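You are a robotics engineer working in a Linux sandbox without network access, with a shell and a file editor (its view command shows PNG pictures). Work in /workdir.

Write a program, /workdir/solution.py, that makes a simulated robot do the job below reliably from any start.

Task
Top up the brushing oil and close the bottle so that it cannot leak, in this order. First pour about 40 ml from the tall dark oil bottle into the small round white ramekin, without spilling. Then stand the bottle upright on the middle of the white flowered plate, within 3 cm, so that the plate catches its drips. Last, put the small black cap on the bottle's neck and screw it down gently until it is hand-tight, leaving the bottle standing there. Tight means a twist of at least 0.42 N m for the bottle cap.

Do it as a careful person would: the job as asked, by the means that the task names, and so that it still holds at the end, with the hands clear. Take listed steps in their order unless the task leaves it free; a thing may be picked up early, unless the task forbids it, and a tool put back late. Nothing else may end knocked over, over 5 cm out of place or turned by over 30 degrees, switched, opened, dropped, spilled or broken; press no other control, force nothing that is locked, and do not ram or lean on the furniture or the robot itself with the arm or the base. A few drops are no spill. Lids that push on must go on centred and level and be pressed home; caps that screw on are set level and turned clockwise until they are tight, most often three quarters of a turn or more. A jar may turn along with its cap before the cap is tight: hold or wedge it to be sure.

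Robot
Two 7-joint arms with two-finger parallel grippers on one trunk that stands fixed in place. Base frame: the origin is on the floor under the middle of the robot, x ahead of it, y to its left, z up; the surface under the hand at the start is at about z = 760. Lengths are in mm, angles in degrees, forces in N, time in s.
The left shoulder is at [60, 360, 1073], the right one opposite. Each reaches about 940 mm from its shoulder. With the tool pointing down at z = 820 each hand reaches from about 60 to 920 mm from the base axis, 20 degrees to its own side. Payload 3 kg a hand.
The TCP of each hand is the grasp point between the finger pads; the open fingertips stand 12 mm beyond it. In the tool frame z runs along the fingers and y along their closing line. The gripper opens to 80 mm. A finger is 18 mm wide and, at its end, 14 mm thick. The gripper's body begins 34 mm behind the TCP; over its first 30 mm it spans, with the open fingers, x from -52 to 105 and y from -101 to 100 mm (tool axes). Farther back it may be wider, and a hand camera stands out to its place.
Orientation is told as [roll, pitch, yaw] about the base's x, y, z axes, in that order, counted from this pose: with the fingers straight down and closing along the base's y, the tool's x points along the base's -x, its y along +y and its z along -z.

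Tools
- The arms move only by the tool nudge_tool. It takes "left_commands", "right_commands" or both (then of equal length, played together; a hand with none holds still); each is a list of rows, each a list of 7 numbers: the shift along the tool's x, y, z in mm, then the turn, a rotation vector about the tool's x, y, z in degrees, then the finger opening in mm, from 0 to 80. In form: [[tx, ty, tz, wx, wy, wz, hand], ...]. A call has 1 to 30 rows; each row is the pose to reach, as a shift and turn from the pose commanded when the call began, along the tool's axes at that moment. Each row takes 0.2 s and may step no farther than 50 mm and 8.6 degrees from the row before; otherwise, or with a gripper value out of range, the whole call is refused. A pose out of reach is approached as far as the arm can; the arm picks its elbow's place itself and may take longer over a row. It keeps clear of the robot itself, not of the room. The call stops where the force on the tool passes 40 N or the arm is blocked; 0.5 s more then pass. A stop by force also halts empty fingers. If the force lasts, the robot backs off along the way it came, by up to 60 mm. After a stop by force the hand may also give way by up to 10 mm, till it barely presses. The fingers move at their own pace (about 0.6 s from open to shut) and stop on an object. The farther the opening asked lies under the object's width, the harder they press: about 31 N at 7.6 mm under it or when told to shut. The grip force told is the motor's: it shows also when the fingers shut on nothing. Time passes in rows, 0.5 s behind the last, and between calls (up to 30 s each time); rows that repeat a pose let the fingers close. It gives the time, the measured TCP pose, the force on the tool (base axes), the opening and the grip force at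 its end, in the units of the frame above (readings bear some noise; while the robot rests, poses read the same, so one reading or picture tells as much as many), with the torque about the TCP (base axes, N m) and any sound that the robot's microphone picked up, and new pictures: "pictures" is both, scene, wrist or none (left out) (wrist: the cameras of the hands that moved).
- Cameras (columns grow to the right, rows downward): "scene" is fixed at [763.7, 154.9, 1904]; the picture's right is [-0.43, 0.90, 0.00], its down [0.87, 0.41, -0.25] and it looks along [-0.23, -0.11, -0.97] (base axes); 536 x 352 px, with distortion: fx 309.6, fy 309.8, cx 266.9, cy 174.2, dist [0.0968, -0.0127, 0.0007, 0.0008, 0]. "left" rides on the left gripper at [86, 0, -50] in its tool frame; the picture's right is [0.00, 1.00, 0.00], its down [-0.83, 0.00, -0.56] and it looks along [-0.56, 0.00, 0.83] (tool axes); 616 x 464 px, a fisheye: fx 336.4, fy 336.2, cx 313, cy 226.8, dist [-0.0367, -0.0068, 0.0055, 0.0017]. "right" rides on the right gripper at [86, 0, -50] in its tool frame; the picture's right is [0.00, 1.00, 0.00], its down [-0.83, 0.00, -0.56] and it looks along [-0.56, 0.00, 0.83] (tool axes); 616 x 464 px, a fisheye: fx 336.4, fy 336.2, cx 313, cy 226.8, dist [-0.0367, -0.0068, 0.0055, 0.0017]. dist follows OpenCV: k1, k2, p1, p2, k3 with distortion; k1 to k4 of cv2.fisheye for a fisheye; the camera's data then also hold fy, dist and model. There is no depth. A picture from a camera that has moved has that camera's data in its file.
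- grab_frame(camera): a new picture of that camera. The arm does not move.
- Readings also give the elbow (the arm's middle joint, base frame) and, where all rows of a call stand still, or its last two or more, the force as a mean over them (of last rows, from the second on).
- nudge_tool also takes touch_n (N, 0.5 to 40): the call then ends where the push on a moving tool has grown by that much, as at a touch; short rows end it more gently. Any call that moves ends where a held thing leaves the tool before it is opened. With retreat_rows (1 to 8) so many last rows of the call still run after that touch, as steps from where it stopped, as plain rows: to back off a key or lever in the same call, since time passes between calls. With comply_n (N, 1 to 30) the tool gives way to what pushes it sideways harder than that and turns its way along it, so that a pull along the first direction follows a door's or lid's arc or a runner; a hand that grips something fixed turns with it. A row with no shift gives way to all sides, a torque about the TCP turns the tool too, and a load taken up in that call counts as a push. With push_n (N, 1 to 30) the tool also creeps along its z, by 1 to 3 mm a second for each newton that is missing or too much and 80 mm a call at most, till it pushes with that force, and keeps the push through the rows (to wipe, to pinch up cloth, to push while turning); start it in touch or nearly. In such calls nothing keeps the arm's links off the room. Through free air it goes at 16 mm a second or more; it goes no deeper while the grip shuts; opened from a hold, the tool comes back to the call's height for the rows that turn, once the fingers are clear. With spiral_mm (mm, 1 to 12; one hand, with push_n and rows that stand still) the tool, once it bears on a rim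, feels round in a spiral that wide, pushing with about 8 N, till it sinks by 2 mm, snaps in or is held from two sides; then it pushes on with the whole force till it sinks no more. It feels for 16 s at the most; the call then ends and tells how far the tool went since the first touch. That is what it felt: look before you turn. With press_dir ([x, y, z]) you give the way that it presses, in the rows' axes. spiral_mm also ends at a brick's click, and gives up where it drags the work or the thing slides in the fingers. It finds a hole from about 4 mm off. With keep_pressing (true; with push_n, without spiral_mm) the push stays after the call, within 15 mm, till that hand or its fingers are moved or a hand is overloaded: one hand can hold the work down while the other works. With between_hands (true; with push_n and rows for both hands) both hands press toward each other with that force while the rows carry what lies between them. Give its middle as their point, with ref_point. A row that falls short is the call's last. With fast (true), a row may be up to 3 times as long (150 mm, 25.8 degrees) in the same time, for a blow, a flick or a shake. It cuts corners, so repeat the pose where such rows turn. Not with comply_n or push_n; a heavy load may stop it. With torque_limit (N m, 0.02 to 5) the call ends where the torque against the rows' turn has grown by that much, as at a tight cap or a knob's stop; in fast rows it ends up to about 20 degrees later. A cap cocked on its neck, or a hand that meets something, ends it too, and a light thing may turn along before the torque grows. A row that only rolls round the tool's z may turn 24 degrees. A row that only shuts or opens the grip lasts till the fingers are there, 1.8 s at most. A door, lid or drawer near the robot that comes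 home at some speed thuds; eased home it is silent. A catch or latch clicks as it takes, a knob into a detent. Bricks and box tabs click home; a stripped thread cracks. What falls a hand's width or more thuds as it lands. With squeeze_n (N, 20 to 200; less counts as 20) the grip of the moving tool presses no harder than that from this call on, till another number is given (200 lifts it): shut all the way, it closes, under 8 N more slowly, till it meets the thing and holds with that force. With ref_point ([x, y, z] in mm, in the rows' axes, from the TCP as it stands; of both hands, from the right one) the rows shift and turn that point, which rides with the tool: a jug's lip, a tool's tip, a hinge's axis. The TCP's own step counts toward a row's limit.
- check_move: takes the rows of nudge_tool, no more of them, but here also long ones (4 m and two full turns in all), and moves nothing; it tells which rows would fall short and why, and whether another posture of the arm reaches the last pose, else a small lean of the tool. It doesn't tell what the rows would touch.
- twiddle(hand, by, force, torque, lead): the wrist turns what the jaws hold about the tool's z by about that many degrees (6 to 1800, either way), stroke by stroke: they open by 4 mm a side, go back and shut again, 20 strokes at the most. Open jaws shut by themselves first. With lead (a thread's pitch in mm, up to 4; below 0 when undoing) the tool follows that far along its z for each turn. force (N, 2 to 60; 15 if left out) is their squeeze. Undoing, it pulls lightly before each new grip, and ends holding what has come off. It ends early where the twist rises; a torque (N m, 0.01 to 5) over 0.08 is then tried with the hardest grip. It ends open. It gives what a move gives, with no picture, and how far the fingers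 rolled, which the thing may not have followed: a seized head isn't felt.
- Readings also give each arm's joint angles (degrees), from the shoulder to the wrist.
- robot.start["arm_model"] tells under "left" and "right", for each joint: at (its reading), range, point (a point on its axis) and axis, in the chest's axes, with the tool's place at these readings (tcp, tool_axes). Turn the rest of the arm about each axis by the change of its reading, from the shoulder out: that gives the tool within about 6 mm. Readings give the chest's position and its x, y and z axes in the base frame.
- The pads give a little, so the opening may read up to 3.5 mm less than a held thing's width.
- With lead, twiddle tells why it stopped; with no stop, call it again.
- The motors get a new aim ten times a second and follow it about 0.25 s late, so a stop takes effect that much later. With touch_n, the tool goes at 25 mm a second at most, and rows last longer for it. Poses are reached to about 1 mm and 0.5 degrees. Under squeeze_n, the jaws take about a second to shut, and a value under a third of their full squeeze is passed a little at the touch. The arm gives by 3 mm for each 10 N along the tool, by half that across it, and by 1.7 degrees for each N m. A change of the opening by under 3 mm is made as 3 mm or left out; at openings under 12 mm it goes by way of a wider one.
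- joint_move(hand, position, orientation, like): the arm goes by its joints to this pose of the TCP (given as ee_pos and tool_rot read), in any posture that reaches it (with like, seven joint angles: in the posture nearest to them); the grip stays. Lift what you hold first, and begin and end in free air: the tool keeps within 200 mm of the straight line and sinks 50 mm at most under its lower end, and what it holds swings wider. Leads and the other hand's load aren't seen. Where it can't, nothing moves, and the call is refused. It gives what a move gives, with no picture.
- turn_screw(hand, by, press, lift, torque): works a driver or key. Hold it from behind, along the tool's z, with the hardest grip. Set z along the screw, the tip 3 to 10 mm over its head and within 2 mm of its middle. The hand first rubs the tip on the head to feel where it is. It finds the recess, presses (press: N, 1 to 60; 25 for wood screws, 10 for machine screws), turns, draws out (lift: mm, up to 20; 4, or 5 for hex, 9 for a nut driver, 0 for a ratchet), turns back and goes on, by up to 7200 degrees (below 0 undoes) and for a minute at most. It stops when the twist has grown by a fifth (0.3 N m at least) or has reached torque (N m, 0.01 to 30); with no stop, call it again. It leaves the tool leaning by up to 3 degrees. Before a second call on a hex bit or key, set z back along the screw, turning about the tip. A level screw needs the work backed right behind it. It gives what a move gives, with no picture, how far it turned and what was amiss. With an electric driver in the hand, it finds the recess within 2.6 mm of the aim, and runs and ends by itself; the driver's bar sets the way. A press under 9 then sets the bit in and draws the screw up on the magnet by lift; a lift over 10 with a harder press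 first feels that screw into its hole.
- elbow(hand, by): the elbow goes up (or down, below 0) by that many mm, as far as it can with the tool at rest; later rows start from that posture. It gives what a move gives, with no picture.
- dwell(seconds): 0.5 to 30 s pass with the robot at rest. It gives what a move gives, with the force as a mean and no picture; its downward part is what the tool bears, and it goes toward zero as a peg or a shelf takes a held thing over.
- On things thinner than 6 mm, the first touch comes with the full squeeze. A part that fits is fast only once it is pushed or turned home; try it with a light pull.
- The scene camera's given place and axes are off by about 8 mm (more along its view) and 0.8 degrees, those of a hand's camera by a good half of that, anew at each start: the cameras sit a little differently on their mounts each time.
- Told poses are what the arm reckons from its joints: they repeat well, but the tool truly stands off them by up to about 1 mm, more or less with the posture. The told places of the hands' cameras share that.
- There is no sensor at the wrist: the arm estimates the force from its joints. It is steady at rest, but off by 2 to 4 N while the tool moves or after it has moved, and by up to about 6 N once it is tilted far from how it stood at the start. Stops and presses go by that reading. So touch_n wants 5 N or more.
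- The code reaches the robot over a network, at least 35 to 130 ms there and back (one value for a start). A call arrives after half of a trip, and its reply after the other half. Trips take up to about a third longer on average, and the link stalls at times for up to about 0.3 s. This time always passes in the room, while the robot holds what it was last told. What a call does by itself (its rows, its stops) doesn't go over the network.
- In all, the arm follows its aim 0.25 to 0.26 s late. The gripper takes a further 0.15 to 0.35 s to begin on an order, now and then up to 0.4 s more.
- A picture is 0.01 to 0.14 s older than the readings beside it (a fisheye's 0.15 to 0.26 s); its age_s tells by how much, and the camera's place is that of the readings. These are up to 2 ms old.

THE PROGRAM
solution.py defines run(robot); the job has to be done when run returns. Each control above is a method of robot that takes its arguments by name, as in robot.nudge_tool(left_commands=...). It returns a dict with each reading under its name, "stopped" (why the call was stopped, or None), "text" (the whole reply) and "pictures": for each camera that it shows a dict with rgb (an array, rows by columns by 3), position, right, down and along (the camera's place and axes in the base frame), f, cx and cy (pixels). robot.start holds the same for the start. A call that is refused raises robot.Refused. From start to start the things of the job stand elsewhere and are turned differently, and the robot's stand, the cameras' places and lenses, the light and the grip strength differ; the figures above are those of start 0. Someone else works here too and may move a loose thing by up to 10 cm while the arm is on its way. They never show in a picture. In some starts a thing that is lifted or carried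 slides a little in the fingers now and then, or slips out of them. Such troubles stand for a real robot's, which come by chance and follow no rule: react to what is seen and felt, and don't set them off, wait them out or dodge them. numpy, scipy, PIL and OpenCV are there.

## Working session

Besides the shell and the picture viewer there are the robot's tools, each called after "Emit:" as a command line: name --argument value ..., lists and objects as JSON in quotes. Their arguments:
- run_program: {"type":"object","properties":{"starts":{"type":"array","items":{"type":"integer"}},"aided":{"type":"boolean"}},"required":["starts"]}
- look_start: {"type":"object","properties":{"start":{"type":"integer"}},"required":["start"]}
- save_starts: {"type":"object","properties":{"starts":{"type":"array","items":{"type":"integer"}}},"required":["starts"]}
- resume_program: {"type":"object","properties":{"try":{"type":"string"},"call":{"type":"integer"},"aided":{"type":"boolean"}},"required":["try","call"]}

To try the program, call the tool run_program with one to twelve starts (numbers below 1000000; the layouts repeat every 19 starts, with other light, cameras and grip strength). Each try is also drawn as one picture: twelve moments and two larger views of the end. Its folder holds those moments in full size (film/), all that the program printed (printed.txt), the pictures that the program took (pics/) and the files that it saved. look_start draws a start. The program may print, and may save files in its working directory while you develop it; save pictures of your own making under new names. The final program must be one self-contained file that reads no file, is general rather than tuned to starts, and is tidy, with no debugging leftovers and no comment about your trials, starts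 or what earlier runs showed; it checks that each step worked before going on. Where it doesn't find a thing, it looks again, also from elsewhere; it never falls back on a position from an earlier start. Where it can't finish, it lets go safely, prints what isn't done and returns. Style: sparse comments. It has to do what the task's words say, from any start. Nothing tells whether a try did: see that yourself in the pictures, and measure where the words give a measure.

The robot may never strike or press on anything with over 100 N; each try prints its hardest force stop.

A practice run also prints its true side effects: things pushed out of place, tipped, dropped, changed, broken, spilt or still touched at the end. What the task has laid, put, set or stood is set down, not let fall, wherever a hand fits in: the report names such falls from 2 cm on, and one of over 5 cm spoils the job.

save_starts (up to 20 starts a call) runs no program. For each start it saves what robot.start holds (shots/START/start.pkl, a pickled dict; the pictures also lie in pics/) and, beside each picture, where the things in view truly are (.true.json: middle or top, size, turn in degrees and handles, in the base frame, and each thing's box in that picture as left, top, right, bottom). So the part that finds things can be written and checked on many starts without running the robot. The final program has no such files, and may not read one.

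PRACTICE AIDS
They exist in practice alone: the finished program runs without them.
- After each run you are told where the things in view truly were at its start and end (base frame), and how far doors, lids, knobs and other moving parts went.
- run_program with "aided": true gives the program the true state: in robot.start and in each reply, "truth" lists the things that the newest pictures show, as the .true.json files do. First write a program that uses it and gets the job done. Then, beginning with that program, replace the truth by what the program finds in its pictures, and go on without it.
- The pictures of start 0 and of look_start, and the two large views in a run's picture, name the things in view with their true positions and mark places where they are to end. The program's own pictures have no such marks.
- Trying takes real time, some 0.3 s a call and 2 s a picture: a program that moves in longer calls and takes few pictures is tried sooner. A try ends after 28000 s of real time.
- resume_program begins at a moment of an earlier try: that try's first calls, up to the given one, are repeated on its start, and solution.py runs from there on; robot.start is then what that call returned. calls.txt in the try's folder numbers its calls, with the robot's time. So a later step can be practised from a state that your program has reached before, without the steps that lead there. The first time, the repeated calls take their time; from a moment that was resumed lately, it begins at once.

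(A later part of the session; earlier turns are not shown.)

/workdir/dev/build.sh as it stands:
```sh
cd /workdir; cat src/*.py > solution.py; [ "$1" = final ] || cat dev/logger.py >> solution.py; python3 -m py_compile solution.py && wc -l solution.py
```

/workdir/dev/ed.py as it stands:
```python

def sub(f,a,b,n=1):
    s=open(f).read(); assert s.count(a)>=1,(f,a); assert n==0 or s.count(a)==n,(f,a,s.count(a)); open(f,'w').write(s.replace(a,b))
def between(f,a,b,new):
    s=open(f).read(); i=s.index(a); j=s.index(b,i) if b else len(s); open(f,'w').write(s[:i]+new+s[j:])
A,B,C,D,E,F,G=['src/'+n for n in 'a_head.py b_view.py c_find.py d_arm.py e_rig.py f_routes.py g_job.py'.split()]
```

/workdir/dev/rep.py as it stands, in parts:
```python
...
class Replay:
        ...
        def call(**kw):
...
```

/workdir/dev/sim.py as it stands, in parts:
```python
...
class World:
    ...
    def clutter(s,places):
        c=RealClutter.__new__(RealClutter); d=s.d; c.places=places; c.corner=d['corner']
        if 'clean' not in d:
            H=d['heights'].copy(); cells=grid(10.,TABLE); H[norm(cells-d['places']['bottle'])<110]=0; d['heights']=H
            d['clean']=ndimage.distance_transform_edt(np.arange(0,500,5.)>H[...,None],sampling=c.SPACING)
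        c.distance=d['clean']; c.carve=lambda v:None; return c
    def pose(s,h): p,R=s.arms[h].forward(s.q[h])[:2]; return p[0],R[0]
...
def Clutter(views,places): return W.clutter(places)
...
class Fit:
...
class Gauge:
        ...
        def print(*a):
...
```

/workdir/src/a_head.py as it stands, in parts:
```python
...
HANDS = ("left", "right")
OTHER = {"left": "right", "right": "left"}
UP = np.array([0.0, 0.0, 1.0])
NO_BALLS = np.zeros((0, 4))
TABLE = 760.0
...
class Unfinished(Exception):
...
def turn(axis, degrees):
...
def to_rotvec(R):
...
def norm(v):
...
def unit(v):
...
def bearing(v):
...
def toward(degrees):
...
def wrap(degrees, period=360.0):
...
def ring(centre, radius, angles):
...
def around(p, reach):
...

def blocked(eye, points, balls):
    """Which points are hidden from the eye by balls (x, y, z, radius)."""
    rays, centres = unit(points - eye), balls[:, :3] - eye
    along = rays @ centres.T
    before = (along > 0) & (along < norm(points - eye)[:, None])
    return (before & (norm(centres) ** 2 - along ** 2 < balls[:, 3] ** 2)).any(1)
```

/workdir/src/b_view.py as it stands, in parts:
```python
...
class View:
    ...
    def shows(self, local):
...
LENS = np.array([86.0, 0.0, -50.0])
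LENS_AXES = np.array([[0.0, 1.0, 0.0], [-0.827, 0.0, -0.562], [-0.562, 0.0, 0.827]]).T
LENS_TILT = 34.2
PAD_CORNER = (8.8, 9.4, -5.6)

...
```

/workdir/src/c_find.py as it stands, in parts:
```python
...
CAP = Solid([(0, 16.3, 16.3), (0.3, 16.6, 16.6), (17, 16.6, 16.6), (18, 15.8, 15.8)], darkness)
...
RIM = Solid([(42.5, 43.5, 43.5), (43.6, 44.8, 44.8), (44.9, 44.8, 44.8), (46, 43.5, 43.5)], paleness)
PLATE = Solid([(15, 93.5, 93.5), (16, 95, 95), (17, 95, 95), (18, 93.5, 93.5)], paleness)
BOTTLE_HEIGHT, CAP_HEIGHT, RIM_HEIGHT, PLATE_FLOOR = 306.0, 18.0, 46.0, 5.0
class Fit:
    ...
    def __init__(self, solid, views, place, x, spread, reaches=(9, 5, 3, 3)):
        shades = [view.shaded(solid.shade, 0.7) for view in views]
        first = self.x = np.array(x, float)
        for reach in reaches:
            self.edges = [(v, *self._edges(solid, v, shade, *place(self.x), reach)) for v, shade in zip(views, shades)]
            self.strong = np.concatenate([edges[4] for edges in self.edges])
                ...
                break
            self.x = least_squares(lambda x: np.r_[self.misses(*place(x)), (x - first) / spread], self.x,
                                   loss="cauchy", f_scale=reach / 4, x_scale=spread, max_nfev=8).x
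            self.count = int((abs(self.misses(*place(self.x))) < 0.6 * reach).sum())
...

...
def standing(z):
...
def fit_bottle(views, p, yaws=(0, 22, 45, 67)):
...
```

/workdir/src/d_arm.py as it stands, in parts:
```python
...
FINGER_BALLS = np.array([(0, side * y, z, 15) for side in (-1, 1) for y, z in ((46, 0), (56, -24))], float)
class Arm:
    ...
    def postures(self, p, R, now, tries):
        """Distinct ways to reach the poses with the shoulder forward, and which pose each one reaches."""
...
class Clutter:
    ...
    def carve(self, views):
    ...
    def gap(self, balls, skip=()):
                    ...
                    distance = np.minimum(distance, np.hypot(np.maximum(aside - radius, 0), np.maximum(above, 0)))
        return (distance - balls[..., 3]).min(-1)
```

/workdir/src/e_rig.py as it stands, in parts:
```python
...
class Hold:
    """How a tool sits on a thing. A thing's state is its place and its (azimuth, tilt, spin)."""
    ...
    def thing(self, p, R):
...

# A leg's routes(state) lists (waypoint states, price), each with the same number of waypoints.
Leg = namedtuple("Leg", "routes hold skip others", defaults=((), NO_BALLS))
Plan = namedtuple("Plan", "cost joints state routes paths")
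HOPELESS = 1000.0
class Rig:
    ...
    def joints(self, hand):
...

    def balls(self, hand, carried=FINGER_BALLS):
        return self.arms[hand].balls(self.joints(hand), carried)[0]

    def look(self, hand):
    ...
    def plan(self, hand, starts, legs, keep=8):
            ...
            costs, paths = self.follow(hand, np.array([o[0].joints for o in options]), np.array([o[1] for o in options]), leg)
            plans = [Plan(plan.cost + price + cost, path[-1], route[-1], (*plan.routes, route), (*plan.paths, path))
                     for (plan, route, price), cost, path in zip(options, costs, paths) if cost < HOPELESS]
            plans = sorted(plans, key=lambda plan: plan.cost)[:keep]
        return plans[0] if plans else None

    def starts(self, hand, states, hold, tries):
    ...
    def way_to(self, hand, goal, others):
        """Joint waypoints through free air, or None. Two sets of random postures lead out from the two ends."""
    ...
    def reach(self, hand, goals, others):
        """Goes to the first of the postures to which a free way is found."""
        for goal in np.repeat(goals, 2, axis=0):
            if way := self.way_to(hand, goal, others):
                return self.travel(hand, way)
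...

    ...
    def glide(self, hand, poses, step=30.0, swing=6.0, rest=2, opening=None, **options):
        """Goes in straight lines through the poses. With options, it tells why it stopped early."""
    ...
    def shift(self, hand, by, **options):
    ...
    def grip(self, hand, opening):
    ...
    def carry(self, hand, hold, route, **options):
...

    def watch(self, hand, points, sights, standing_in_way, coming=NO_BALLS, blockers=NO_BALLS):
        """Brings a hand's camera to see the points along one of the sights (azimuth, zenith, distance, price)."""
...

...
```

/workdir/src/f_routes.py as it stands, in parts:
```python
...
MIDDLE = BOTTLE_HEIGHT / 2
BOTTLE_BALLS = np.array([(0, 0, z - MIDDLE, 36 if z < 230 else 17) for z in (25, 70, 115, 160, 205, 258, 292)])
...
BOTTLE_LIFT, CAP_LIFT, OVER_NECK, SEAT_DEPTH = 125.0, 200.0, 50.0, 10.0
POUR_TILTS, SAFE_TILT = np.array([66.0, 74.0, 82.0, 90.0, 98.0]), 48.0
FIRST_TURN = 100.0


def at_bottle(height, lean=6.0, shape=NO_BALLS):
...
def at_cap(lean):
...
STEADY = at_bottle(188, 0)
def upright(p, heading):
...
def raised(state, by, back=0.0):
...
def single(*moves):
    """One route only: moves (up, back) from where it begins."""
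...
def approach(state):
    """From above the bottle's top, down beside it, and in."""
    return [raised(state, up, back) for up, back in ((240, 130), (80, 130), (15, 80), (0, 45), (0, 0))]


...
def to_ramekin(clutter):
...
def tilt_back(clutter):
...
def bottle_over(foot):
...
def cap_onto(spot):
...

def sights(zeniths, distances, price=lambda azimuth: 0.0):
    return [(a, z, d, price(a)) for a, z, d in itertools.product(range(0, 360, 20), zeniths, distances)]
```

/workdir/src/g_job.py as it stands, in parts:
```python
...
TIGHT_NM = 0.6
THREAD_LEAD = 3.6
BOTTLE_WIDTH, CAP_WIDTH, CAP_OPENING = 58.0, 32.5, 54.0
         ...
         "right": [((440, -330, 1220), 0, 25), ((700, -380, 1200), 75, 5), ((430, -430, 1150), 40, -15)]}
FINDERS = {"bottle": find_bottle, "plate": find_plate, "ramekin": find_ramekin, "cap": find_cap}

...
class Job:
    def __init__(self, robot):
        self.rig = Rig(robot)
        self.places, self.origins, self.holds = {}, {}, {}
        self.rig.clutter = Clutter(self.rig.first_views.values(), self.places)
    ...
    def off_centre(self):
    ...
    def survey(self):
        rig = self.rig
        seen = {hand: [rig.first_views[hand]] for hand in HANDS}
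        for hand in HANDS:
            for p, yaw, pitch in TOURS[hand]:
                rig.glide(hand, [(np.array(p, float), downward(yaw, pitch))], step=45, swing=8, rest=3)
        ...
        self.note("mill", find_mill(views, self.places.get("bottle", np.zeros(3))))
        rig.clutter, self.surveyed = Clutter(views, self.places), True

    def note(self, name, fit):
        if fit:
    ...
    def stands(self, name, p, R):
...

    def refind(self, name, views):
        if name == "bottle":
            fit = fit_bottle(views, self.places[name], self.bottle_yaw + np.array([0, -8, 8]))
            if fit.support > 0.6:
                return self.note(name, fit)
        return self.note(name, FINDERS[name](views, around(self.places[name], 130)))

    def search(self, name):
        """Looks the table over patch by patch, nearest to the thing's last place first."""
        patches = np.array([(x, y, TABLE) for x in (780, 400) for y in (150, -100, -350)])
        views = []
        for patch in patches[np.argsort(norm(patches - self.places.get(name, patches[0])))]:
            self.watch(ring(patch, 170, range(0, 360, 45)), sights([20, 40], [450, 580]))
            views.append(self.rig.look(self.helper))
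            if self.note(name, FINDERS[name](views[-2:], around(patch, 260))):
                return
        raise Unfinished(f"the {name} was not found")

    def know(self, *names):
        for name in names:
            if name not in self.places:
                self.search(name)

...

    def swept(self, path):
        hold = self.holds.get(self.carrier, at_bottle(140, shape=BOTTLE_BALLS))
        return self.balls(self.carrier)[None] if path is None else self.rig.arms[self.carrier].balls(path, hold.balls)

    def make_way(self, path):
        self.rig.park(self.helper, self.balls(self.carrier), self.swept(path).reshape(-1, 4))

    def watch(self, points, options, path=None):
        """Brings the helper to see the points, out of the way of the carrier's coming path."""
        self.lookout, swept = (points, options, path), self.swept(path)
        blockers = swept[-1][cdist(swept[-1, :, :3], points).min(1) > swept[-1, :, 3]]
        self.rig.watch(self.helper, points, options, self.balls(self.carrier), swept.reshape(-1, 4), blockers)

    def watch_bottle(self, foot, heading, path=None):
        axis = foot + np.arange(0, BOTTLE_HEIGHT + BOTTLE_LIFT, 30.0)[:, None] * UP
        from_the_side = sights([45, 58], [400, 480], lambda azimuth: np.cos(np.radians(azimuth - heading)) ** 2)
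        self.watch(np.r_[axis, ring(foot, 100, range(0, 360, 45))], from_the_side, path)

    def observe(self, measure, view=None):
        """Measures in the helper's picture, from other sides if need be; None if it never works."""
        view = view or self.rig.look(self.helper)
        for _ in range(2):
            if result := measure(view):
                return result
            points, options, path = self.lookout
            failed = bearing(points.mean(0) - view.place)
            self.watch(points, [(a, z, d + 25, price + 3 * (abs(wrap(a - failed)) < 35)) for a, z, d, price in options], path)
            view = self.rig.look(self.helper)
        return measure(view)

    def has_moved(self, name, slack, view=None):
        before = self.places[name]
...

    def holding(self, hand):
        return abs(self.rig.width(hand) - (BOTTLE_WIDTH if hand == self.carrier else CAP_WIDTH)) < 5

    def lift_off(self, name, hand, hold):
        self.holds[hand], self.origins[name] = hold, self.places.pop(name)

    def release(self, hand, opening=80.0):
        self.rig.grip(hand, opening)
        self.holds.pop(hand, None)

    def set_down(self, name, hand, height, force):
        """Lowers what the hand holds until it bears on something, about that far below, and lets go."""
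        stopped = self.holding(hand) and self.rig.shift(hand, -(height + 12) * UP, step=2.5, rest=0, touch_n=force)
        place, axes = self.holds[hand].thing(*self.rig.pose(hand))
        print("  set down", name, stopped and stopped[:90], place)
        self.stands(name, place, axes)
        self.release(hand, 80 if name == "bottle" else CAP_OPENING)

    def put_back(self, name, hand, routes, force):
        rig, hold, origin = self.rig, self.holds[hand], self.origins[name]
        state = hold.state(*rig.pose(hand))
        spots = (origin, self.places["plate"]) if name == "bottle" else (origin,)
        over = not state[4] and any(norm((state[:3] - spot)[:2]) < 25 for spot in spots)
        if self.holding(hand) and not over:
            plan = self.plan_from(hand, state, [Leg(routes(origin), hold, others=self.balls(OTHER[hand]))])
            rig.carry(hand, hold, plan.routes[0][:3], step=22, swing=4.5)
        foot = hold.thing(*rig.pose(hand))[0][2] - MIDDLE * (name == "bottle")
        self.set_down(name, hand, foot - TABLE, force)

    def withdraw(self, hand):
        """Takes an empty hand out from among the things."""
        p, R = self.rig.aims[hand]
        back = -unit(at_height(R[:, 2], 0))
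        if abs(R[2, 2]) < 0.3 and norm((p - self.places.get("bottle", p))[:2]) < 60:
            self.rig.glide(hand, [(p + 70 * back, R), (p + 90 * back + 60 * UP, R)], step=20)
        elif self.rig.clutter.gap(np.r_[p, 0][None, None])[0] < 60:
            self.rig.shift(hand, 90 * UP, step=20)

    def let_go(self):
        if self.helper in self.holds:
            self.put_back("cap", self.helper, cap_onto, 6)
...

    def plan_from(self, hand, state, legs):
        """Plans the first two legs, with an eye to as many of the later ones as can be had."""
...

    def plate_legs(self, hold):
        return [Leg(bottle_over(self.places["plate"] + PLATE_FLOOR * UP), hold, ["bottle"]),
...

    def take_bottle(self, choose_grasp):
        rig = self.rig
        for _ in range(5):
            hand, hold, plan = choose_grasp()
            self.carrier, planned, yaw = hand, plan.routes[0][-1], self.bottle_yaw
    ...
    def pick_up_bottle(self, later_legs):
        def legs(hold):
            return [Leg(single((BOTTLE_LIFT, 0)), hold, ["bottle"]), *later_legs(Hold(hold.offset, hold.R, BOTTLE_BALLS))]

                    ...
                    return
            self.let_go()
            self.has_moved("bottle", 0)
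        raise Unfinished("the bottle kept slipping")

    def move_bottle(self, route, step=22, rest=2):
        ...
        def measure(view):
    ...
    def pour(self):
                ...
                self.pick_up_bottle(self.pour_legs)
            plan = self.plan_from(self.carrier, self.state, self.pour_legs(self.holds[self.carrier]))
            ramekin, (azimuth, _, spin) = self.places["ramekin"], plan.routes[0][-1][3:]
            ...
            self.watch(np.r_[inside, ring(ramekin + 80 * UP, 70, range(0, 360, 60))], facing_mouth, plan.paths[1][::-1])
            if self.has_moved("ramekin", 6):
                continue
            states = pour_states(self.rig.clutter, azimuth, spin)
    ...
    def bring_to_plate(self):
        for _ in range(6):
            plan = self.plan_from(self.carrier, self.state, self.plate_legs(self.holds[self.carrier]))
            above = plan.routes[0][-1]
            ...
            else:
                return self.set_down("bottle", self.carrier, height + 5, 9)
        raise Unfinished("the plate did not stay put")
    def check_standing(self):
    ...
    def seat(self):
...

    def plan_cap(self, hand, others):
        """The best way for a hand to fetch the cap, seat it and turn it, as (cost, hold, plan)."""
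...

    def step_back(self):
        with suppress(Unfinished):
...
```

View /workdir/tmp/m.png

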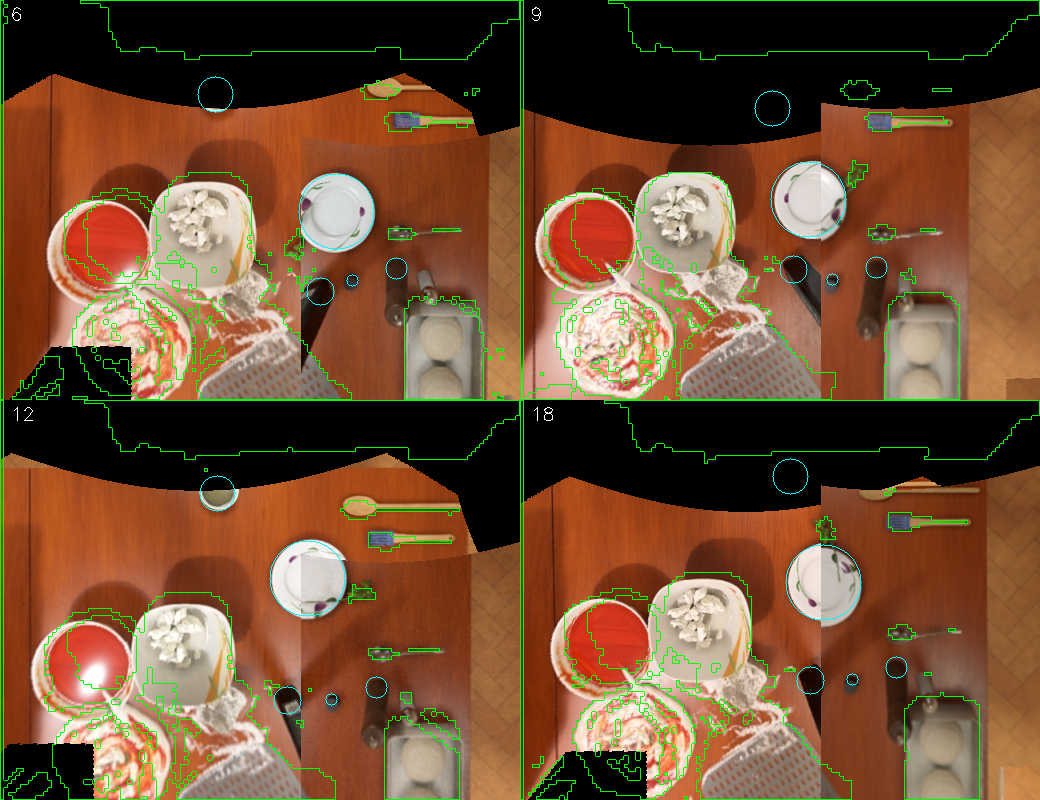

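```bash
cd /workdir && export OMP_NUM_THREADS=1 OPENBLAS_NUM_THREADS=1 && cat > tmp/edit1.py <<'EOF'
exec(open('dev/ed.py').read())
between(A,'def blocked(',None,'''def blocked(eyes, points, balls, spare=0.0):
    """Which points are hidden from each eye by balls (x, y, z, radius), other than balls close before them."""
    sights, centres = points - eyes[..., None, :], balls[:, :3] - eyes[..., None, :]
    along = unit(sights) @ np.swapaxes(centres, -1, -2)
    before = (along > 0) & (along < norm(sights)[..., None] - spare)
    return (before & (norm(centres)[..., None, :] ** 2 - along ** 2 < balls[:, 3] ** 2)).any(-1)


''')
sub(C,'''        first = self.x = np.array(x, float)
''','''        first = self.x = np.array(x, float)
        bounds = first - 3 * np.array(spread), first + 3 * np.array(spread)
''')
sub(C,'''loss="cauchy", f_scale=reach / 4, x_scale=spread, max_nfev=8).x''','''bounds=bounds, loss="cauchy", f_scale=reach / 4, x_scale=spread, max_nfev=8).x''')
sub(D,'''        return (distance - balls[..., 3]).min(-1)
''','''        return (distance - balls[..., 3]).min(-1)

    def room(self, spots):
        """How far the bare table reaches round each spot."""
        flat = ndimage.distance_transform_edt(self.heights == 0, sampling=self.SPACING[:2])
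        rooms = [norm((spots - p)[:, :2]) - self.POSTS[name][0][0] for name, p in self.places.items() if name != "cap"]
        return np.min([ndimage.map_coordinates(flat, ((spots - self.corner) / self.SPACING).T[:2], order=1), *rooms], axis=0)

    def tall_things(self):
        return np.array([(*(p + z * UP), radius) for name, p in self.places.items() for radius, height in self.POSTS[name]
                         for z in range(30, height - radius, 25)]).reshape(-1, 4)
''')
sub(E,'''# A leg's routes(state) lists (waypoint states, price), each with the same number of waypoints.
Leg = namedtuple("Leg", "routes hold skip others", defaults=((), NO_BALLS))''','''# A leg's routes(state) lists (waypoint states, price), each with the same number of waypoints.
# Its judge(path) adds a price for the joints that the arm goes through.
Leg = namedtuple("Leg", "routes hold skip others judge", defaults=((), NO_BALLS, lambda path: 0.0))''')
sub(E,'''            plans = [Plan(plan.cost + price + cost, path[-1], route[-1], (*plan.routes, route), (*plan.paths, path))
                     for (plan, route, price), cost, path in zip(options, costs, paths) if cost < HOPELESS]
            plans = sorted(plans, key=lambda plan: plan.cost)[:keep]
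''','''            costs += [plan.cost + price for plan, _, price in options]
            order = np.argsort(costs)
            distinct = order[np.sort(np.unique(np.round(paths[order, -1] / 10), axis=0, return_index=True)[1])]
            plans = []
            for i in distinct[:6 * keep]:
                if costs[i] < (plans[-1].cost if len(plans) == keep else HOPELESS):
                    (before, route, _), path = options[i], paths[i]
                    plans.append(Plan(costs[i] + leg.judge(path), path[-1], route[-1], (*before.routes, route), (*before.paths, path)))
                    plans = sorted((plan for plan in plans if plan.cost < HOPELESS), key=lambda plan: plan.cost)[:keep]
''')
sub(E,'''        """Goes to the first of the postures to which a free way is found."""
        for goal in np.repeat(goals, 2, axis=0):
            if way := self.way_to(hand, goal, others):''','''        """Takes an open hand to the first of the postures to which a free way is found."""
        for goal in np.repeat(goals, 2, axis=0):
            if way := self.openings[hand] and self.way_to(hand, goal, others):''')
between(E,'    def watch(self, hand',None,'''    def rate_postures(self, hand, q, others):
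        strain = self.strain(hand, q, others=others) ** 0.4
        return 2 * strain + 0.001 * norm(q - self.joints(hand)) + HOPELESS * (strain > 0.7)

    def settle(self, hand, q, costs, standing_in_way):
        self.reach(hand, [q[i] for i in np.argsort(costs)[:8] if costs[i] < HOPELESS], standing_in_way)

    def park(self, hand, standing_in_way, coming=NO_BALLS):
        swings = np.array([(-out, -back, 0, 0, 0, 0, 0) for out in range(0, 70, 15) for back in (0, 15, 30)])
        q = self.arms[hand].at + swings
        self.settle(hand, q, norm(swings) / 500 + self.rate_postures(hand, q, np.r_[standing_in_way, coming]), standing_in_way)


class Lookouts:
    """Postures from which a hand's camera looks at some points, from all round."""

    def __init__(self, rig, hand, points, zeniths, distances):
        self.rig, self.hand, self.points = rig, hand, points
        choices = np.array(list(itertools.product(range(0, 360, 20), 180 - np.array(zeniths), range(0, 360, 45), distances)))
        sights = Rotation.from_euler("ZYZ", choices[:, :3], degrees=True).as_matrix()
        eyes, cameras = points.mean(0) - choices[:, 3:] * sights[..., 2], sights @ turn("x", -10)
        R = cameras @ LENS_AXES.T
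        usable = np.flatnonzero(R[:, 2, 2] < -0.2)
        q, which = rig.arms[hand].postures((eyes - R @ LENS)[usable], R[usable], rig.joints(hand), 4)
        free = rig.rate_postures(hand, q, NO_BALLS) < HOPELESS
        which = usable[which[free]]
        self.q, self.eyes, self.azimuths = q[free], eyes[which], choices[which, 0]
        self.framed = rig.first_views[hand].shows((points - self.eyes[:, None]) @ cameras[which])
        self.prices = (choices[which, 3] - min(distances)) / 500

    def costs(self, swept, liking):
        """With the other arm going through the swept balls and ending in the last of them."""
        hidden = blocked(self.eyes, self.points, np.r_[swept[-1], self.rig.clutter.tall_things()], spare=60)
        prices = self.prices + liking(self.azimuths) + 4 * (hidden | ~self.framed).mean(1)
        return prices + self.rig.rate_postures(self.hand, self.q, swept.reshape(-1, 4))

    def shun(self, eye):
        self.prices += 3 * (unit(self.eyes - self.points.mean(0)) @ unit(eye - self.points.mean(0)) > 0.9)


''')
sub(E,'''    def balls(self, hand, carried=FINGER_BALLS):
        return self.arms''','''    def force(self, hand):
        return np.array(self.now[f"{hand}_contact_force"], float)

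    def balls(self, hand, carried=FINGER_BALLS):
        return self.arms''')
sub(B,'''LENS_AXES = np.array([[0.0, 1.0, 0.0], [-0.827, 0.0, -0.562], [-0.562, 0.0, 0.827]]).T
LENS_TILT = 34.2
''','''LENS_AXES = turn("y", -34.2) @ turn("z", 90)
''')
sub(F,'''    return [raised(state, up, back) for up, back in ((240, 130), (80, 130), (15, 80), (0, 45), (0, 0))]''','''    return [raised(state, up, back) for up, back in ((240, 130), *WAY_OUT[::-1], (0, 0))]''')
sub(F,'''FIRST_TURN = 100.0
''','''FIRST_TURN = 100.0
WAY_OUT = ((0, 45), (15, 80), (80, 130))
''')
between(F,'def sights(',None,'''def from_aside(heading, best):
    """A price on a camera's azimuth that is least where it lies that many degrees to either side of the heading."""
    return lambda azimuths: ((abs(wrap(azimuths - heading)) - best) / 75) ** 2


''')
sub(G,'''FINDERS = {''','''ROUND = {"plate": PLATE, "ramekin": RIM, "cap": CAP}
FINDERS = {''')
between(G,'    def refind(','    def know(','''    def refind(self, name, views):
        """Looks for a thing where it was, then round there."""
        p = self.places[name]
        if name == "bottle":
            fit = fit_bottle(views, p, self.bottle_yaw + np.array([0, -8, 8]))
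        else:
            fit = Fit(ROUND[name], views, standing(p[2]), p[:2], [10, 10])
        if fit.support < 0.75 or fit.count < 25:
            fit = FINDERS[name](views, around(p, 130)) or (fit if fit.support > 0.6 and fit.count >= 25 else None)
        return self.note(name, fit)

    def search(self, name):
        """Looks the table over patch by patch, nearest to the thing's last place first."""
        patches = np.array([(x, y, TABLE) for x in (780, 400) for y in (150, -100, -350)])
        for patch in patches[np.argsort(norm(patches - self.places.get(name, patches[0])))]:
            with suppress(Unfinished):
                self.watch(Lookouts(self.rig, self.helper, ring(patch, 170, range(0, 360, 45)), (20, 40), (450, 580)))
                if self.note(name, FINDERS[name]([self.rig.look(self.helper)], around(patch, 260))):
                    return
        raise Unfinished(f"the {name} was not found")

''')
between(G,'    def swept(','    def has_moved(','''    def swept(self, path):
        hold = self.holds.get(self.carrier, at_bottle(140, shape=BOTTLE_BALLS))
        return self.balls(self.carrier)[None] if path is None else self.rig.arms[self.carrier].balls(path, hold.balls)

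    def make_way(self, path):
        self.rig.park(self.helper, self.balls(self.carrier), self.swept(path).reshape(-1, 4))

    def watch(self, lookouts, liking=np.zeros_like, path=None):
        """Brings the helper to its best lookout, out of the way of the carrier's coming path."""
        self.lookout = lookouts, liking, path
        self.rig.settle(self.helper, lookouts.q, lookouts.costs(self.swept(path), liking), self.balls(self.carrier))

    def watch_bottle(self, foot, heading, path=None):
        axis = foot + np.arange(0, BOTTLE_HEIGHT + BOTTLE_LIFT, 30.0)[:, None] * UP
        points = np.r_[axis, ring(foot, 100, range(0, 360, 45))]
        self.watch(Lookouts(self.rig, self.helper, points, (45, 58), (400, 480)), from_aside(heading, 90), path)

    def observe(self, measure, view=None):
        """Measures in the helper's picture, from other sides if need be; None if it never works."""
        view = view or self.rig.look(self.helper)
        for _ in range(2):
            if result := measure(view):
                return result
            self.lookout[0].shun(view.place)
            self.watch(*self.lookout)
            view = self.rig.look(self.helper)
        return measure(view)

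''')
between(G,'    def holding(','    def plan_from(','''    def holding(self, hand):
        width = self.rig.width(hand)
        return abs(width - BOTTLE_WIDTH) < 5 if hand == self.carrier else abs(width - CAP_WIDTH) < 3.5

    def lift_off(self, name, hand, hold):
        self.holds[hand], self.origins[name] = hold, self.places.pop(name)

    def release(self, hand):
        self.rig.grip(hand, 80 if hand == self.carrier else CAP_OPENING)
        self.holds.pop(hand, None)

    def set_down(self, name, hand):
        """Lowers what the hand holds until it bears on something, and lets go."""
        rig, hold = self.rig, self.holds[hand]
        foot, force = (MIDDLE, 9) if name == "bottle" else (0, 6)
        if self.holding(hand):
            height = hold.thing(*rig.pose(hand))[0][2] - foot - TABLE
            stopped = rig.shift(hand, -(height + 12) * UP, step=2.5, rest=0, touch_n=force)
            print("  set down", name, stopped and stopped[:90], hold.thing(*rig.pose(hand))[0])
        self.stands(name, *hold.thing(*rig.pose(hand)))
        self.release(hand)

    def put_back(self, name, hand):
        rig, hold, origin = self.rig, self.holds[hand], self.origins[name]
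        state = hold.state(*rig.pose(hand))
        spots, routes = ((origin, self.places["plate"]), bottle_over) if name == "bottle" else ((origin,), cap_onto)
        over = not state[4] and any(norm((state[:3] - spot)[:2]) < 25 for spot in spots)
        if self.holding(hand) and not over:
            plan = self.plan_from(hand, state, [Leg(routes(origin), hold, others=self.balls(OTHER[hand]))])
            rig.carry(hand, hold, plan.routes[0][:3], step=22, swing=4.5)
        self.set_down(name, hand)

    def withdraw(self, hand):
        """Takes an empty hand out from among the things."""
        p, R = self.rig.aims[hand]
        if abs(R[2, 2]) < 0.3 and norm((p - self.places.get("bottle", p))[:2]) < 60:
            self.rig.glide(hand, [(p + up * UP - back * toward(bearing(R[:, 2])), R) for up, back in WAY_OUT], step=20)
        elif self.rig.clutter.gap(np.r_[p, 0][None, None])[0] < 60:
            self.rig.shift(hand, 90 * UP, step=20)

    def let_go(self):
        """Puts down whatever is held, and takes both hands out from among the things."""
        for name, hand in (("cap", self.helper), ("bottle", self.carrier)):
            for _ in range(3):
                with suppress(Unfinished):
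                    if hand in self.holds and name not in self.places:
                        self.put_back(name, hand)
                    if not self.rig.openings[hand]:
                        self.release(hand)
                    self.withdraw(hand)
                    break
                with suppress(Unfinished):
                    self.rig.park(OTHER[hand], self.balls(hand))
        if self.holds:
            raise Unfinished("what is held could not be put down")

''')
between(G,'    def plate_legs(','    def take_bottle(','''    def plate_legs(self, _hand, hold):
        return [Leg(bottle_over(self.places["plate"] + PLATE_FLOOR * UP), hold, ["bottle"]),
                Leg(single((-BOTTLE_LIFT, 0)), Hold(hold.offset, hold.R), ["bottle"]),
                Leg(single(*WAY_OUT), Hold(hold.offset, hold.R), ["bottle"])]

    def gauge_lookouts(self, hand):
        ramekin = self.places["ramekin"]
        points = np.r_[ring(ramekin + 20 * UP, Gauge.RADIUS, range(0, 360, 20)), ring(ramekin + 110 * UP, 80, range(0, 360, 60))]
        if hand not in self.gauges or norm(self.gauges[hand].points[0] - points[0]) > 10:
            self.gauges[hand] = Lookouts(self.rig, hand, points, (40, 52), (210, 260, 320))
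        return self.gauges[hand]

    def pour_legs(self, hand, hold):
        def watchable(path):
            swept = self.rig.arms[hand].balls(path[-5::2], hold.balls)
            azimuth = bearing(swept[-1, -1] - swept[-1, -2])
            return self.gauge_lookouts(OTHER[hand]).costs(swept, from_aside(azimuth, 105)).min(initial=HOPELESS)

        return [Leg(to_ramekin(self.rig.clutter), hold, ["bottle"], judge=watchable),
                Leg(tilt_back(self.rig.clutter), hold, ["bottle"]), *self.plate_legs(hand, hold)]

    def grasps(self, holds, later_legs):
        """Ways to take the bottle, as (hand, hold, plan), best first; squarely on two faces if that can be had."""
        rig, options = self.rig, []
        for skew in (0, 13, -13):
            for hand, (hold, price), quarter in itertools.product(HANDS, holds, range(0, 360, 90)):
                way = approach(upright(self.places["bottle"] + MIDDLE * UP, wrap(self.bottle_yaw + quarter + skew)))
                if abs(wrap(way[0][3] - bearing(way[0][:3] - rig.arms[hand].shoulder))) < 135:
                    legs = [Leg(lambda _: [(way, price)], hold, ["bottle"]), *later_legs(hand, hold)]
                    if plan := rig.plan(hand, rig.starts(hand, way[:1], hold, 200), legs):
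                        options.append((hand, hold, plan))
            if options:
                return sorted(options, key=lambda option: option[2].cost)
        raise Unfinished("no hand can get at the bottle")

''')
sub(G,'''        rig = self.rig
        for _ in range(5):
            hand, hold, plan = choose_grasp()''','''        rig = self.rig
        for _ in range(5):
            self.let_go()
            hand, hold, plan = choose_grasp()''')
sub(G,'''        def legs(hold):
            return [Leg(single((BOTTLE_LIFT, 0)), hold, ["bottle"]), *later_legs(Hold(hold.offset, hold.R, BOTTLE_BALLS))]''','''        def legs(hand, hold):
            return [Leg(single((BOTTLE_LIFT, 0)), hold, ["bottle"]), *later_legs(hand, Hold(hold.offset, hold.R, BOTTLE_BALLS))]''')
between(G,'            plan = self.plan_from(self.carrier, self.state, self.pour_legs(','            if self.has_moved("ramekin", 6):\n                continue','''            plan = self.plan_from(self.carrier, self.state, self.pour_legs(self.carrier, self.holds[self.carrier]))
            azimuth, _, spin = plan.routes[0][-1][3:]
            self.make_way(plan.paths[0])
            self.move_bottle(plan.routes[0][:3])
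            self.watch(self.gauge_lookouts(self.helper), from_aside(azimuth, 105), plan.paths[1][::-1])
''')
sub(G,'self.plate_legs(self.holds[self.carrier])','self.plate_legs(self.carrier, self.holds[self.carrier])')
sub(G,'self.set_down("bottle", self.carrier, height + 5, 9)','self.set_down("bottle", self.carrier)')
sub(G,'self.places, self.origins, self.holds = {}, {}, {}','self.places, self.origins, self.holds, self.gauges = {}, {}, {}, {}')
between(G,'    def plan_cap(','    def step_back(','''    def plan_cap(self, hand, later_legs, others=NO_BALLS):
        """The best way for a hand to take the cap and go on with it, as (cost, hold, plan)."""
        rig, options = self.rig, [(HOPELESS, None, None)]
        if self.capped:
            self.places["cap"] = self.seat()
        above = [upright(self.places["cap"] + CAP_LIFT * UP, yaw) for yaw in range(-180, 180, 10)]
        for lean in (0, 10, -10, 18, -18, 26, 34, 40, 46):
            hold = at_cap(lean)
            legs = [Leg(single((-CAP_LIFT, 0), (0, 0)), hold, ["cap"], others), *later_legs(hand, hold, others)]
            if plan := rig.plan(hand, rig.starts(hand, above, hold, 6), legs):
                options.append((plan.cost + abs(lean) / 100, hold, plan))
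        return min(options, key=lambda option: option[0])

    def neck_legs(self, _hand, hold, others):
        return [Leg(cap_onto(self.seat()), hold, ["cap"], others), Leg(first_turn, at_cap(0), ["cap"], others)]

    def aside_legs(self, hand, hold, others):
        """To bare table beside the plate, on the hand's own side if there is room."""
        spots = np.concatenate([ring(self.places["plate"], radius, range(0, 360, 10)) for radius in (210, 250)])
        spots = spots[self.rig.clutter.room(spots) > 50]
        prices = norm((spots - self.rig.arms[hand].shoulder - 400 * toward(0))[:, :2]) / 200

        def routes(state):
            return [(route, prices[i]) for i in np.argsort(prices)[:4] for route, _ in cap_onto(spots[i])(state)]
        return [Leg(routes, hold, ["cap"], others)]

    def steadying_grasp(self):
        """The grasp on the bottle that leaves the other hand the best way with the cap, and the cost of both."""
        unhindered = {hand: self.plan_cap(OTHER[hand], self.neck_legs)[0] for hand in HANDS}
        grasps = self.grasps([(STEADY, 0.0)], lambda hand, hold: [])
        best, least = grasps[0], HOPELESS
        for hand, hold, plan in sorted(grasps, key=lambda grasp: grasp[2].cost + unhindered[grasp[0]]):
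            if plan.cost + unhindered[hand] + 1 < least:
                cost = plan.cost + self.plan_cap(OTHER[hand], self.neck_legs, self.rig.arms[hand].balls(plan.joints)[0])[0]
                print("  steady option", hand, plan.state[3], round(plan.cost, 2), round(unhindered[hand], 2), round(cost, 2))
                if cost < least:
                    best, least = (hand, hold, plan), cost
        return best, least

    def spot_cap(self):
        self.know("cap")
        points = np.concatenate([ring(self.places["cap"], radius, range(0, 360, 45)) for radius in (20, 100)])
        self.watch(Lookouts(self.rig, self.helper, points, (15, 35, 50), (330, 430, 560)))
        view = self.rig.look(self.helper)
        self.rig.clutter.carve([view])
        self.has_moved("cap", 0, view)

    def reach_cap(self, later_legs):
        """Brings the helper's open fingers round the cap. Gives the hold and the cap's state."""
        rig, hand = self.rig, self.helper
        for _ in range(5):
            _, hold, plan = self.plan_cap(hand, later_legs, self.balls(self.carrier))
            if not plan:
                raise Unfinished("the cap is out of reach")
            rig.reach(hand, plan.paths[0][:1], self.balls(self.carrier))
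            above, planned = plan.routes[0][:2]
            print("  cap plan", hand, round(plan.cost, 2), hold.offset, above, plan.state)
            for height in (90, 35, 0):
                seen = self.capped or self.refind("cap", [rig.look(hand)])
                if not seen or norm(self.places["cap"] - planned[:3]) > 12:
                    break
                state = upright(self.places["cap"] + height * UP, planned[3])
                rig.carry(hand, hold, [state], step=15, opening=CAP_OPENING)
            else:
                return hold, state
            rig.carry(hand, hold, [above], step=20)
            if not seen:
                self.spot_cap()
        raise Unfinished("the cap did not stay put")

    def fetch_cap(self, later_legs):
        """Takes the cap and brings it over where it is to go. Gives its state there."""
        rig, hand = self.rig, self.helper
        hold, state = self.reach_cap(later_legs)
        rig.grip(hand, 0)
        self.lift_off("cap", hand, hold)
        if not self.holding(hand):
            raise Unfinished("the fingers missed the cap")
        rig.carry(hand, hold, [raised(state, CAP_LIFT)], step=20)
        route = self.plan_from(hand, raised(state, CAP_LIFT), later_legs(hand, hold, self.balls(self.carrier))).routes[0]
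        rig.carry(hand, hold, route[:-1])
        return route[-2]

    def best_mover(self):
        return min((self.plan_cap(hand, self.aside_legs)[0], hand) for hand in HANDS)

    def move_cap_aside(self):
        self.carrier = OTHER[self.best_mover()[1]]
        self.step_back()
        state = self.fetch_cap(self.aside_legs)
        self.rig.carry(self.helper, self.holds[self.helper], [raised(state, TABLE + 30 - state[2])])
        self.set_down("cap", self.helper)
        self.withdraw(self.helper)

    def free_cap(self):
        """Moves the cap aside now if the bottle, once on the plate, would bar the way to it."""
        self.know("bottle", "plate", "cap")
        home, self.places["bottle"] = self.places["bottle"], self.places["plate"]
        later = self.best_mover()[0]
        self.places["bottle"] = home
        print("  free cap", later)
        if later > 1.5 and self.best_mover()[0] < later:
            self.move_cap_aside()

    def seat_cap(self, above):
        """Feels the cap onto the neck and lets go, so that it settles level. Gives its state."""
        rig, hand, hold = self.rig, self.helper, self.holds[self.helper]
        for _ in range(3):
            self.refind("bottle", [rig.look(hand)])
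            seated = upright(self.seat(), above[3])
            rig.carry(hand, hold, [raised(seated, SEAT_DEPTH + 12)], step=10)
            free = rig.force(hand)
            rig.shift(hand, -(SEAT_DEPTH + 18) * UP, step=1.5, rest=0, touch_n=6)
            touched = height = hold.thing(*rig.pose(hand))[0][2] - seated[2]
            if self.holding(hand) and touched > SEAT_DEPTH - 4:
                rig.shift(hand, 0.0, rest=4, push_n=8, spiral_mm=6, press_dir=(-UP @ rig.aims[hand][1]).tolist())
                height = hold.thing(*rig.pose(hand))[0][2] - seated[2]
            sunk, caught = max(SEAT_DEPTH, touched) - height > 4, norm((rig.force(hand) - free)[:2]) > 9
            print("  seat", touched, height, rig.force(hand) - free, hold.thing(*rig.pose(hand))[0] - seated[:3])
            if sunk or caught or not self.holding(hand):
                self.release(hand)
                self.capped, self.screwed = True, 0.0
                return seated
            rig.carry(hand, hold, [above], step=10)
        raise Unfinished("the cap would not go onto the neck")

    def start_thread(self, state):
        rig, hand, hold = self.rig, self.helper, at_cap(0)
        route = self.plan_from(hand, state, [Leg(first_turn, hold, ["cap"], self.balls(self.carrier))]).routes[0]
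        rig.carry(hand, hold, route[:2], swing=8, opening=CAP_OPENING)
        rig.grip(hand, 0)
        if not self.holding(hand):
            self.capped = False
            self.stands("cap", *rig.pose(hand))
            raise Unfinished("the cap is not on the neck")
        before = rig.pose(hand)[1]
        stopped = rig.carry(hand, hold, route[1:], swing=8, push_n=6, torque_limit=0.35)
        self.screwed += to_rotvec(before.T @ rig.pose(hand)[1])[2]
        print("  first", stopped, self.screwed, rig.force(hand))

    def twiddle(self, by, torque):
        """Tells whether the twist rose to the torque."""
        rig, hand = self.rig, self.helper
        stopped = rig.call("twiddle", hand, by=by, force=25, torque=torque, lead=THREAD_LEAD if by > 0 else -THREAD_LEAD)
        self.screwed += np.sign(by) * abs(rig.now.get("fingers rolled", 0.0))
        print("  twiddle", stopped, self.screwed, rig.pose(hand)[0])
        self.release(hand)
        return "torque asked" in (stopped or "")

    def screw_cap(self, state):
        """A twist that rises too soon means a cocked cap: it is backed off and started anew."""
        for torque in TIGHT_NM - np.array([0, 0.03, 0.06]):
            self.start_thread(state)
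            firm = self.twiddle(540, torque)
            if firm and self.screwed > LEAST_TURN:
                self.tight = True
                return print(f"The cap is tight at {torque:.2f} N m after {self.screwed:.0f} degrees.")
            if firm:
                self.twiddle(-self.screwed - 45, torque)
                self.screwed = 0.0
            state = upright(self.seat(), at_cap(0).state(*self.rig.pose(self.helper))[3])
        raise Unfinished("the cap did not come tight")

    def close_bottle(self):
        self.let_go()
        self.make_way(None)
        if not self.capped:
            self.spot_cap()
        grasp, cost = self.steadying_grasp()
        if cost > 3.4 and not self.capped:
            self.move_cap_aside()
            grasp = None
        self.take_bottle(lambda: self.steadying_grasp()[0], grasp)
        self.has_moved("plate", 0)
        if self.off_centre() > 20:
            raise Unfinished("the bottle is off the plate's middle")
        self.screw_cap(self.reach_cap(self.neck_legs)[1] if self.capped else self.seat_cap(self.fetch_cap(self.neck_legs)))
        self.let_go()
        self.watch_bottle(self.places["bottle"], self.state[3])
        self.check_standing()

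''')
sub(G,'''        self.let_go()
        self.make_way(None)
''','''        self.step_back()
''')
sub(G,'def take_bottle(self, choose_grasp):','def take_bottle(self, choose_grasp, grasp=None):')
sub(G,'            hand, hold, plan = choose_grasp()','            (hand, hold, plan), grasp = grasp or choose_grasp(), None')
sub(G,'THREAD_LEAD = 3.6','THREAD_LEAD, LEAST_TURN = 3.6, 160.0')
sub(G,'''        rig.clutter, self.surveyed = Clutter(views, self.places), True
''','''        rig.clutter, self.surveyed = Clutter(views, self.places), True
        self.free_cap()
''')
EOF
python3 tmp/edit1.py && sh dev/build.sh && grep -n "LENS_TILT" src/*; V=1 python3 dev/sim.py 0 4
```

```text
1629 solution.py
0 4 1s calls 8 pics 9 gaps [217. 240.]   ~~~~^^^^^^^^^^^^^^^^^^^^^^^
  File "/workdir/src/g_job.py", line 441, in plan_cap
    legs = [Leg(single((-CAP_LIFT, 0), (0, 0)), hold, ["cap"], others), *later_legs(hand, hold, others)]
                                                                         ~~~~~~~~~~^^^^^^^^^^^^^^^^^^^^
  File "/workdir/src/g_job.py", line 452, in aside_legs
    spots = spots[self.rig.clutter.room(spots) > 50]
                  ~~~~~~~~~~~~~~~~~~~~~^^^^^^^
  File "/workdir/src/d_arm.py", line 126, in room
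    flat = ndimage.distance_transform_edt(self.heights == 0, sampling=self.SPACING[:2])
                                          ^^^^^^^^^^^^
AttributeError: 'Clutter' object has no attribute 'heights'
```

```bash
cd /workdir && export OMP_NUM_THREADS=1 OPENBLAS_NUM_THREADS=1 && sed -i "s/c.distance=d\['clean'\]; c.carve/c.distance=d['clean']; c.heights=d['heights']; c.carve/" dev/sim.py && (V=1 python3 dev/sim.py 0 4 6 > tmp/a.txt & V=1 python3 dev/sim.py 0 1 9 > tmp/b.txt; wait; cat tmp/a.txt tmp/b.txt | cut -c1-220)
```

```text
6   free cap 1.4882298510219978
25   grasp right 134.0 [735.63 -16.86 913.   -20.     0.     0.  ] 1.84
28   plan 5 5 1.69 [ 339.64 -329.12  867.29 -260.     98.     40.  ]
29 Poured 39 ml.
29   plan 3 3 0.47 [ 516.71  -36.9  1043.   -210.      0.      0.  ]
29   set down bottle changed by as much as was asked [516.71 -36.9  917.92]
29 The bottle stands 0 mm from the plate's middle.
36   steady option right -30.000000000003297 0.07 0.93 2.3
39   steady option right 59.9999999999967 0.25 0.93 2.05
39   grasp right 188.0 [516.71 -36.9  918.    60.     0.     0.  ] 0.25
44   cap plan left 1.56 [ 0.    0.   17.17] [ 800.39   80.8   960.   -140.      0.      0.  ] [ 516.71  -36.9  1061.   -175.      0.      0.  ]
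44   plan 2 2 1.14 [ 516.71  -36.9  1061.   -155.      0.      0.  ]
44   seat -0.10526315789388718 -0.10526315789388718 [0. 0. 0.] [ 0.    0.   -0.11]
44   plan 2 1 0.72 [ 516.71  -36.9  1061.   -175.      0.      0.  ]
44   first False 99.99999999999996 [0. 0. 0.]
44   twiddle the twist at the wrist rose to the torque asked for 349.99999999999994 [ 516.71  -36.9  1076.  ]
44 The cap is tight at 0.60 N m after 350 degrees.
45 The bottle stands 0 mm from the plate's middle.
45 Done.
0 4 45s calls 132 pics 77 gaps [20. 21.] rr gauge 1.00 z35 d294 a-60 h56 The cap is tight at 0.60 N m after 350 degrees. Done.
2   free cap 1000.0
9   cap plan left 1.61 [ 0.    0.   15.83] [800.63 130.51 960.   -30.     0.     0.  ] [503.82 307.9  760.   -90.     0.     0.  ]
10   plan 2 1 0.5 [503.82 307.9  760.   -90.     0.     0.  ]
10   set down cap changed by as much as was asked [503.82 307.9  757.88]
16   grasp left 134.0 [829.82  51.45 913.    21.     0.     0.  ] 2.56
18   plan 5 5 1.57 [ 364.98  -53.57  867.29 -100.     98.     40.  ]
19 Poured 39 ml.
19   plan 3 3 0.05 [ 628.82   91.39 1043.     30.      0.      0.  ]
19   set down bottle changed by as much as was asked [628.82  91.39 917.92]
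20 The bottle stands 0 mm from the plate's middle.
32   steady option right 119.99999999999989 0.1 0.47 1.08
32   grasp right 188.0 [628.82  91.39 918.   120.     0.     0.  ] 0.1
37   cap plan left 0.98 [ 0.  0. 15.] [503.82 307.9  960.    70.     0.     0.  ] [ 628.82   91.39 1061.   -110.      0.      0.  ]
38   plan 2 2 0.82 [ 628.82   91.39 1061.    -50.      0.      0.  ]
38   seat 1.3684210526328116 1.3684210526328116 [0. 0. 0.] [ 0.   -0.    1.37]
38   plan 2 1 0.63 [ 628.82   91.39 1061.   -110.      0.      0.  ]
38   first False 99.99999999999996 [0. 0. 0.]
38   twiddle the twist at the wrist rose to the torque asked for 349.99999999999994 [ 628.82   91.39 1076.  ]
38 The cap is tight at 0.60 N m after 350 degrees.
39 The bottle stands 0 mm from the plate's middle.
39 Done.
0 6 39s calls 159 pics 79 gaps [-33. -50.] lr gauge 1.00 z36 d354 a60 h56 The cap is tight at 0.60 N m after 350 degrees. Done.
7   free cap 1.3213993596177005
12   grasp right 134.0 [812.45 -41.32 913.    49.     0.     0.  ] 2.96
14   plan 5 5 2.46 [ 318.06 -578.49  867.29   40.     98.      0.  ]
15 Poured 39 ml.
15   plan 3 3 0.24 [ 442.55  -88.35 1043.    165.      0.      0.  ]
16   set down bottle changed by as much as was asked [442.55 -88.35 917.92]
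16 The bottle stands 0 mm from the plate's middle.
22   steady option left -105.00000000000102 0.07 1.07 2.54
25   steady option right -15.000000000001023 0.19 1.06 1.98
25   grasp right 188.0 [442.55 -88.35 918.   -15.     0.     0.  ] 0.19
28   cap plan left 1.44 [ 0.    0.   17.83] [ 798.95   30.95  960.   -140.      0.      0.  ] [ 442.55  -88.35 1061.    -65.      0.      0.  ]
28   plan 2 2 1.16 [ 442.55  -88.35 1061.    -65.      0.      0.  ]
28   seat -0.10526315785932638 -0.10526315785932638 [0. 0. 0.] [ 0.   -0.   -0.11]
29   plan 2 1 0.81 [ 442.55  -88.35 1061.    -65.      0.      0.  ]
29   first False 99.99999999999997 [0. 0. 0.]
29   twiddle the twist at the wrist rose to the torque asked for 350.0 [ 442.55  -88.35 1076.  ]
29 The cap is tight at 0.60 N m after 350 degrees.
29 The bottle stands 0 mm from the plate's middle.
29 Done.
0 1 29s calls 127 pics 78 gaps [18. 23.] rr gauge 1.00 z46 d348 a60 h56 The cap is tight at 0.60 N m after 350 degrees. Done.
3   free cap 2.500053335992516
11   grasp left 147.0 [774.03 -65.49 913.    21.     0.     0.  ] 2.82
14   plan 5 5 1.97 [342.71  39.06 867.29 -80.    98.     0.  ]
15 Poured 39 ml.
15   plan 3 3 0.22 [ 597.84  -29.07 1043.     30.      0.      0.  ]
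15   set down bottle changed by as much as was asked [597.84 -29.07 917.92]
15 The bottle stands 0 mm from the plate's middle.
19   steady option left 29.99999999999946 0.07 2.0 4.28
20   steady option left -60.00000000000051 0.12 2.0 3.56
23   cap plan right 2.26 [ 0.    0.   18.83] [ 798.96   30.42  960.   -100.      0.      0.  ] [ 437.15 -220.58  760.   -130.      0.      0.  ]
23   plan 2 1 1.23 [ 437.15 -220.58  760.   -130.      0.      0.  ]
23   set down cap changed by as much as was asked [ 437.15 -220.58  757.88]
31   steady option right 119.99999999999943 0.09 0.56 1000.09
32   steady option right -60.00000000000051 0.15 0.56 1000.15
33   steady option left 29.99999999999946 0.07 0.64 3.26
37   steady option left -60.00000000000051 0.12 0.64 1.27
37   grasp left 188.0 [597.84 -29.07 918.   -60.     0.     0.  ] 0.12
43   cap plan right 1.11 [ 0.  0. 15.] [ 437.15 -220.58  960.    110.      0.      0.  ] [ 597.84  -29.07 1061.     70.      0.      0.  ]
43   plan 2 2 0.8 [ 597.84  -29.07 1061.    110.      0.      0.  ]
44   seat 1.3684210526328116 1.3684210526328116 [0. 0. 0.] [0.   0.   1.37]
44   plan 2 1 0.63 [ 597.84  -29.07 1061.     70.      0.      0.  ]
44   first False 100.00000000000003 [0. 0. 0.]
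44   twiddle the twist at the wrist rose to the torque asked for 350.0 [ 597.84  -29.07 1076.  ]
44 The cap is tight at 0.60 N m after 350 degrees.
44 The bottle stands 0 mm from the plate's middle.
44 Done.
0 9 44s calls 153 pics 81 gaps [ 5. 23.] ll gauge 1.00 z36 d354 a80 h82 The cap is tight at 0.60 N m after 350 degrees. Done.
```

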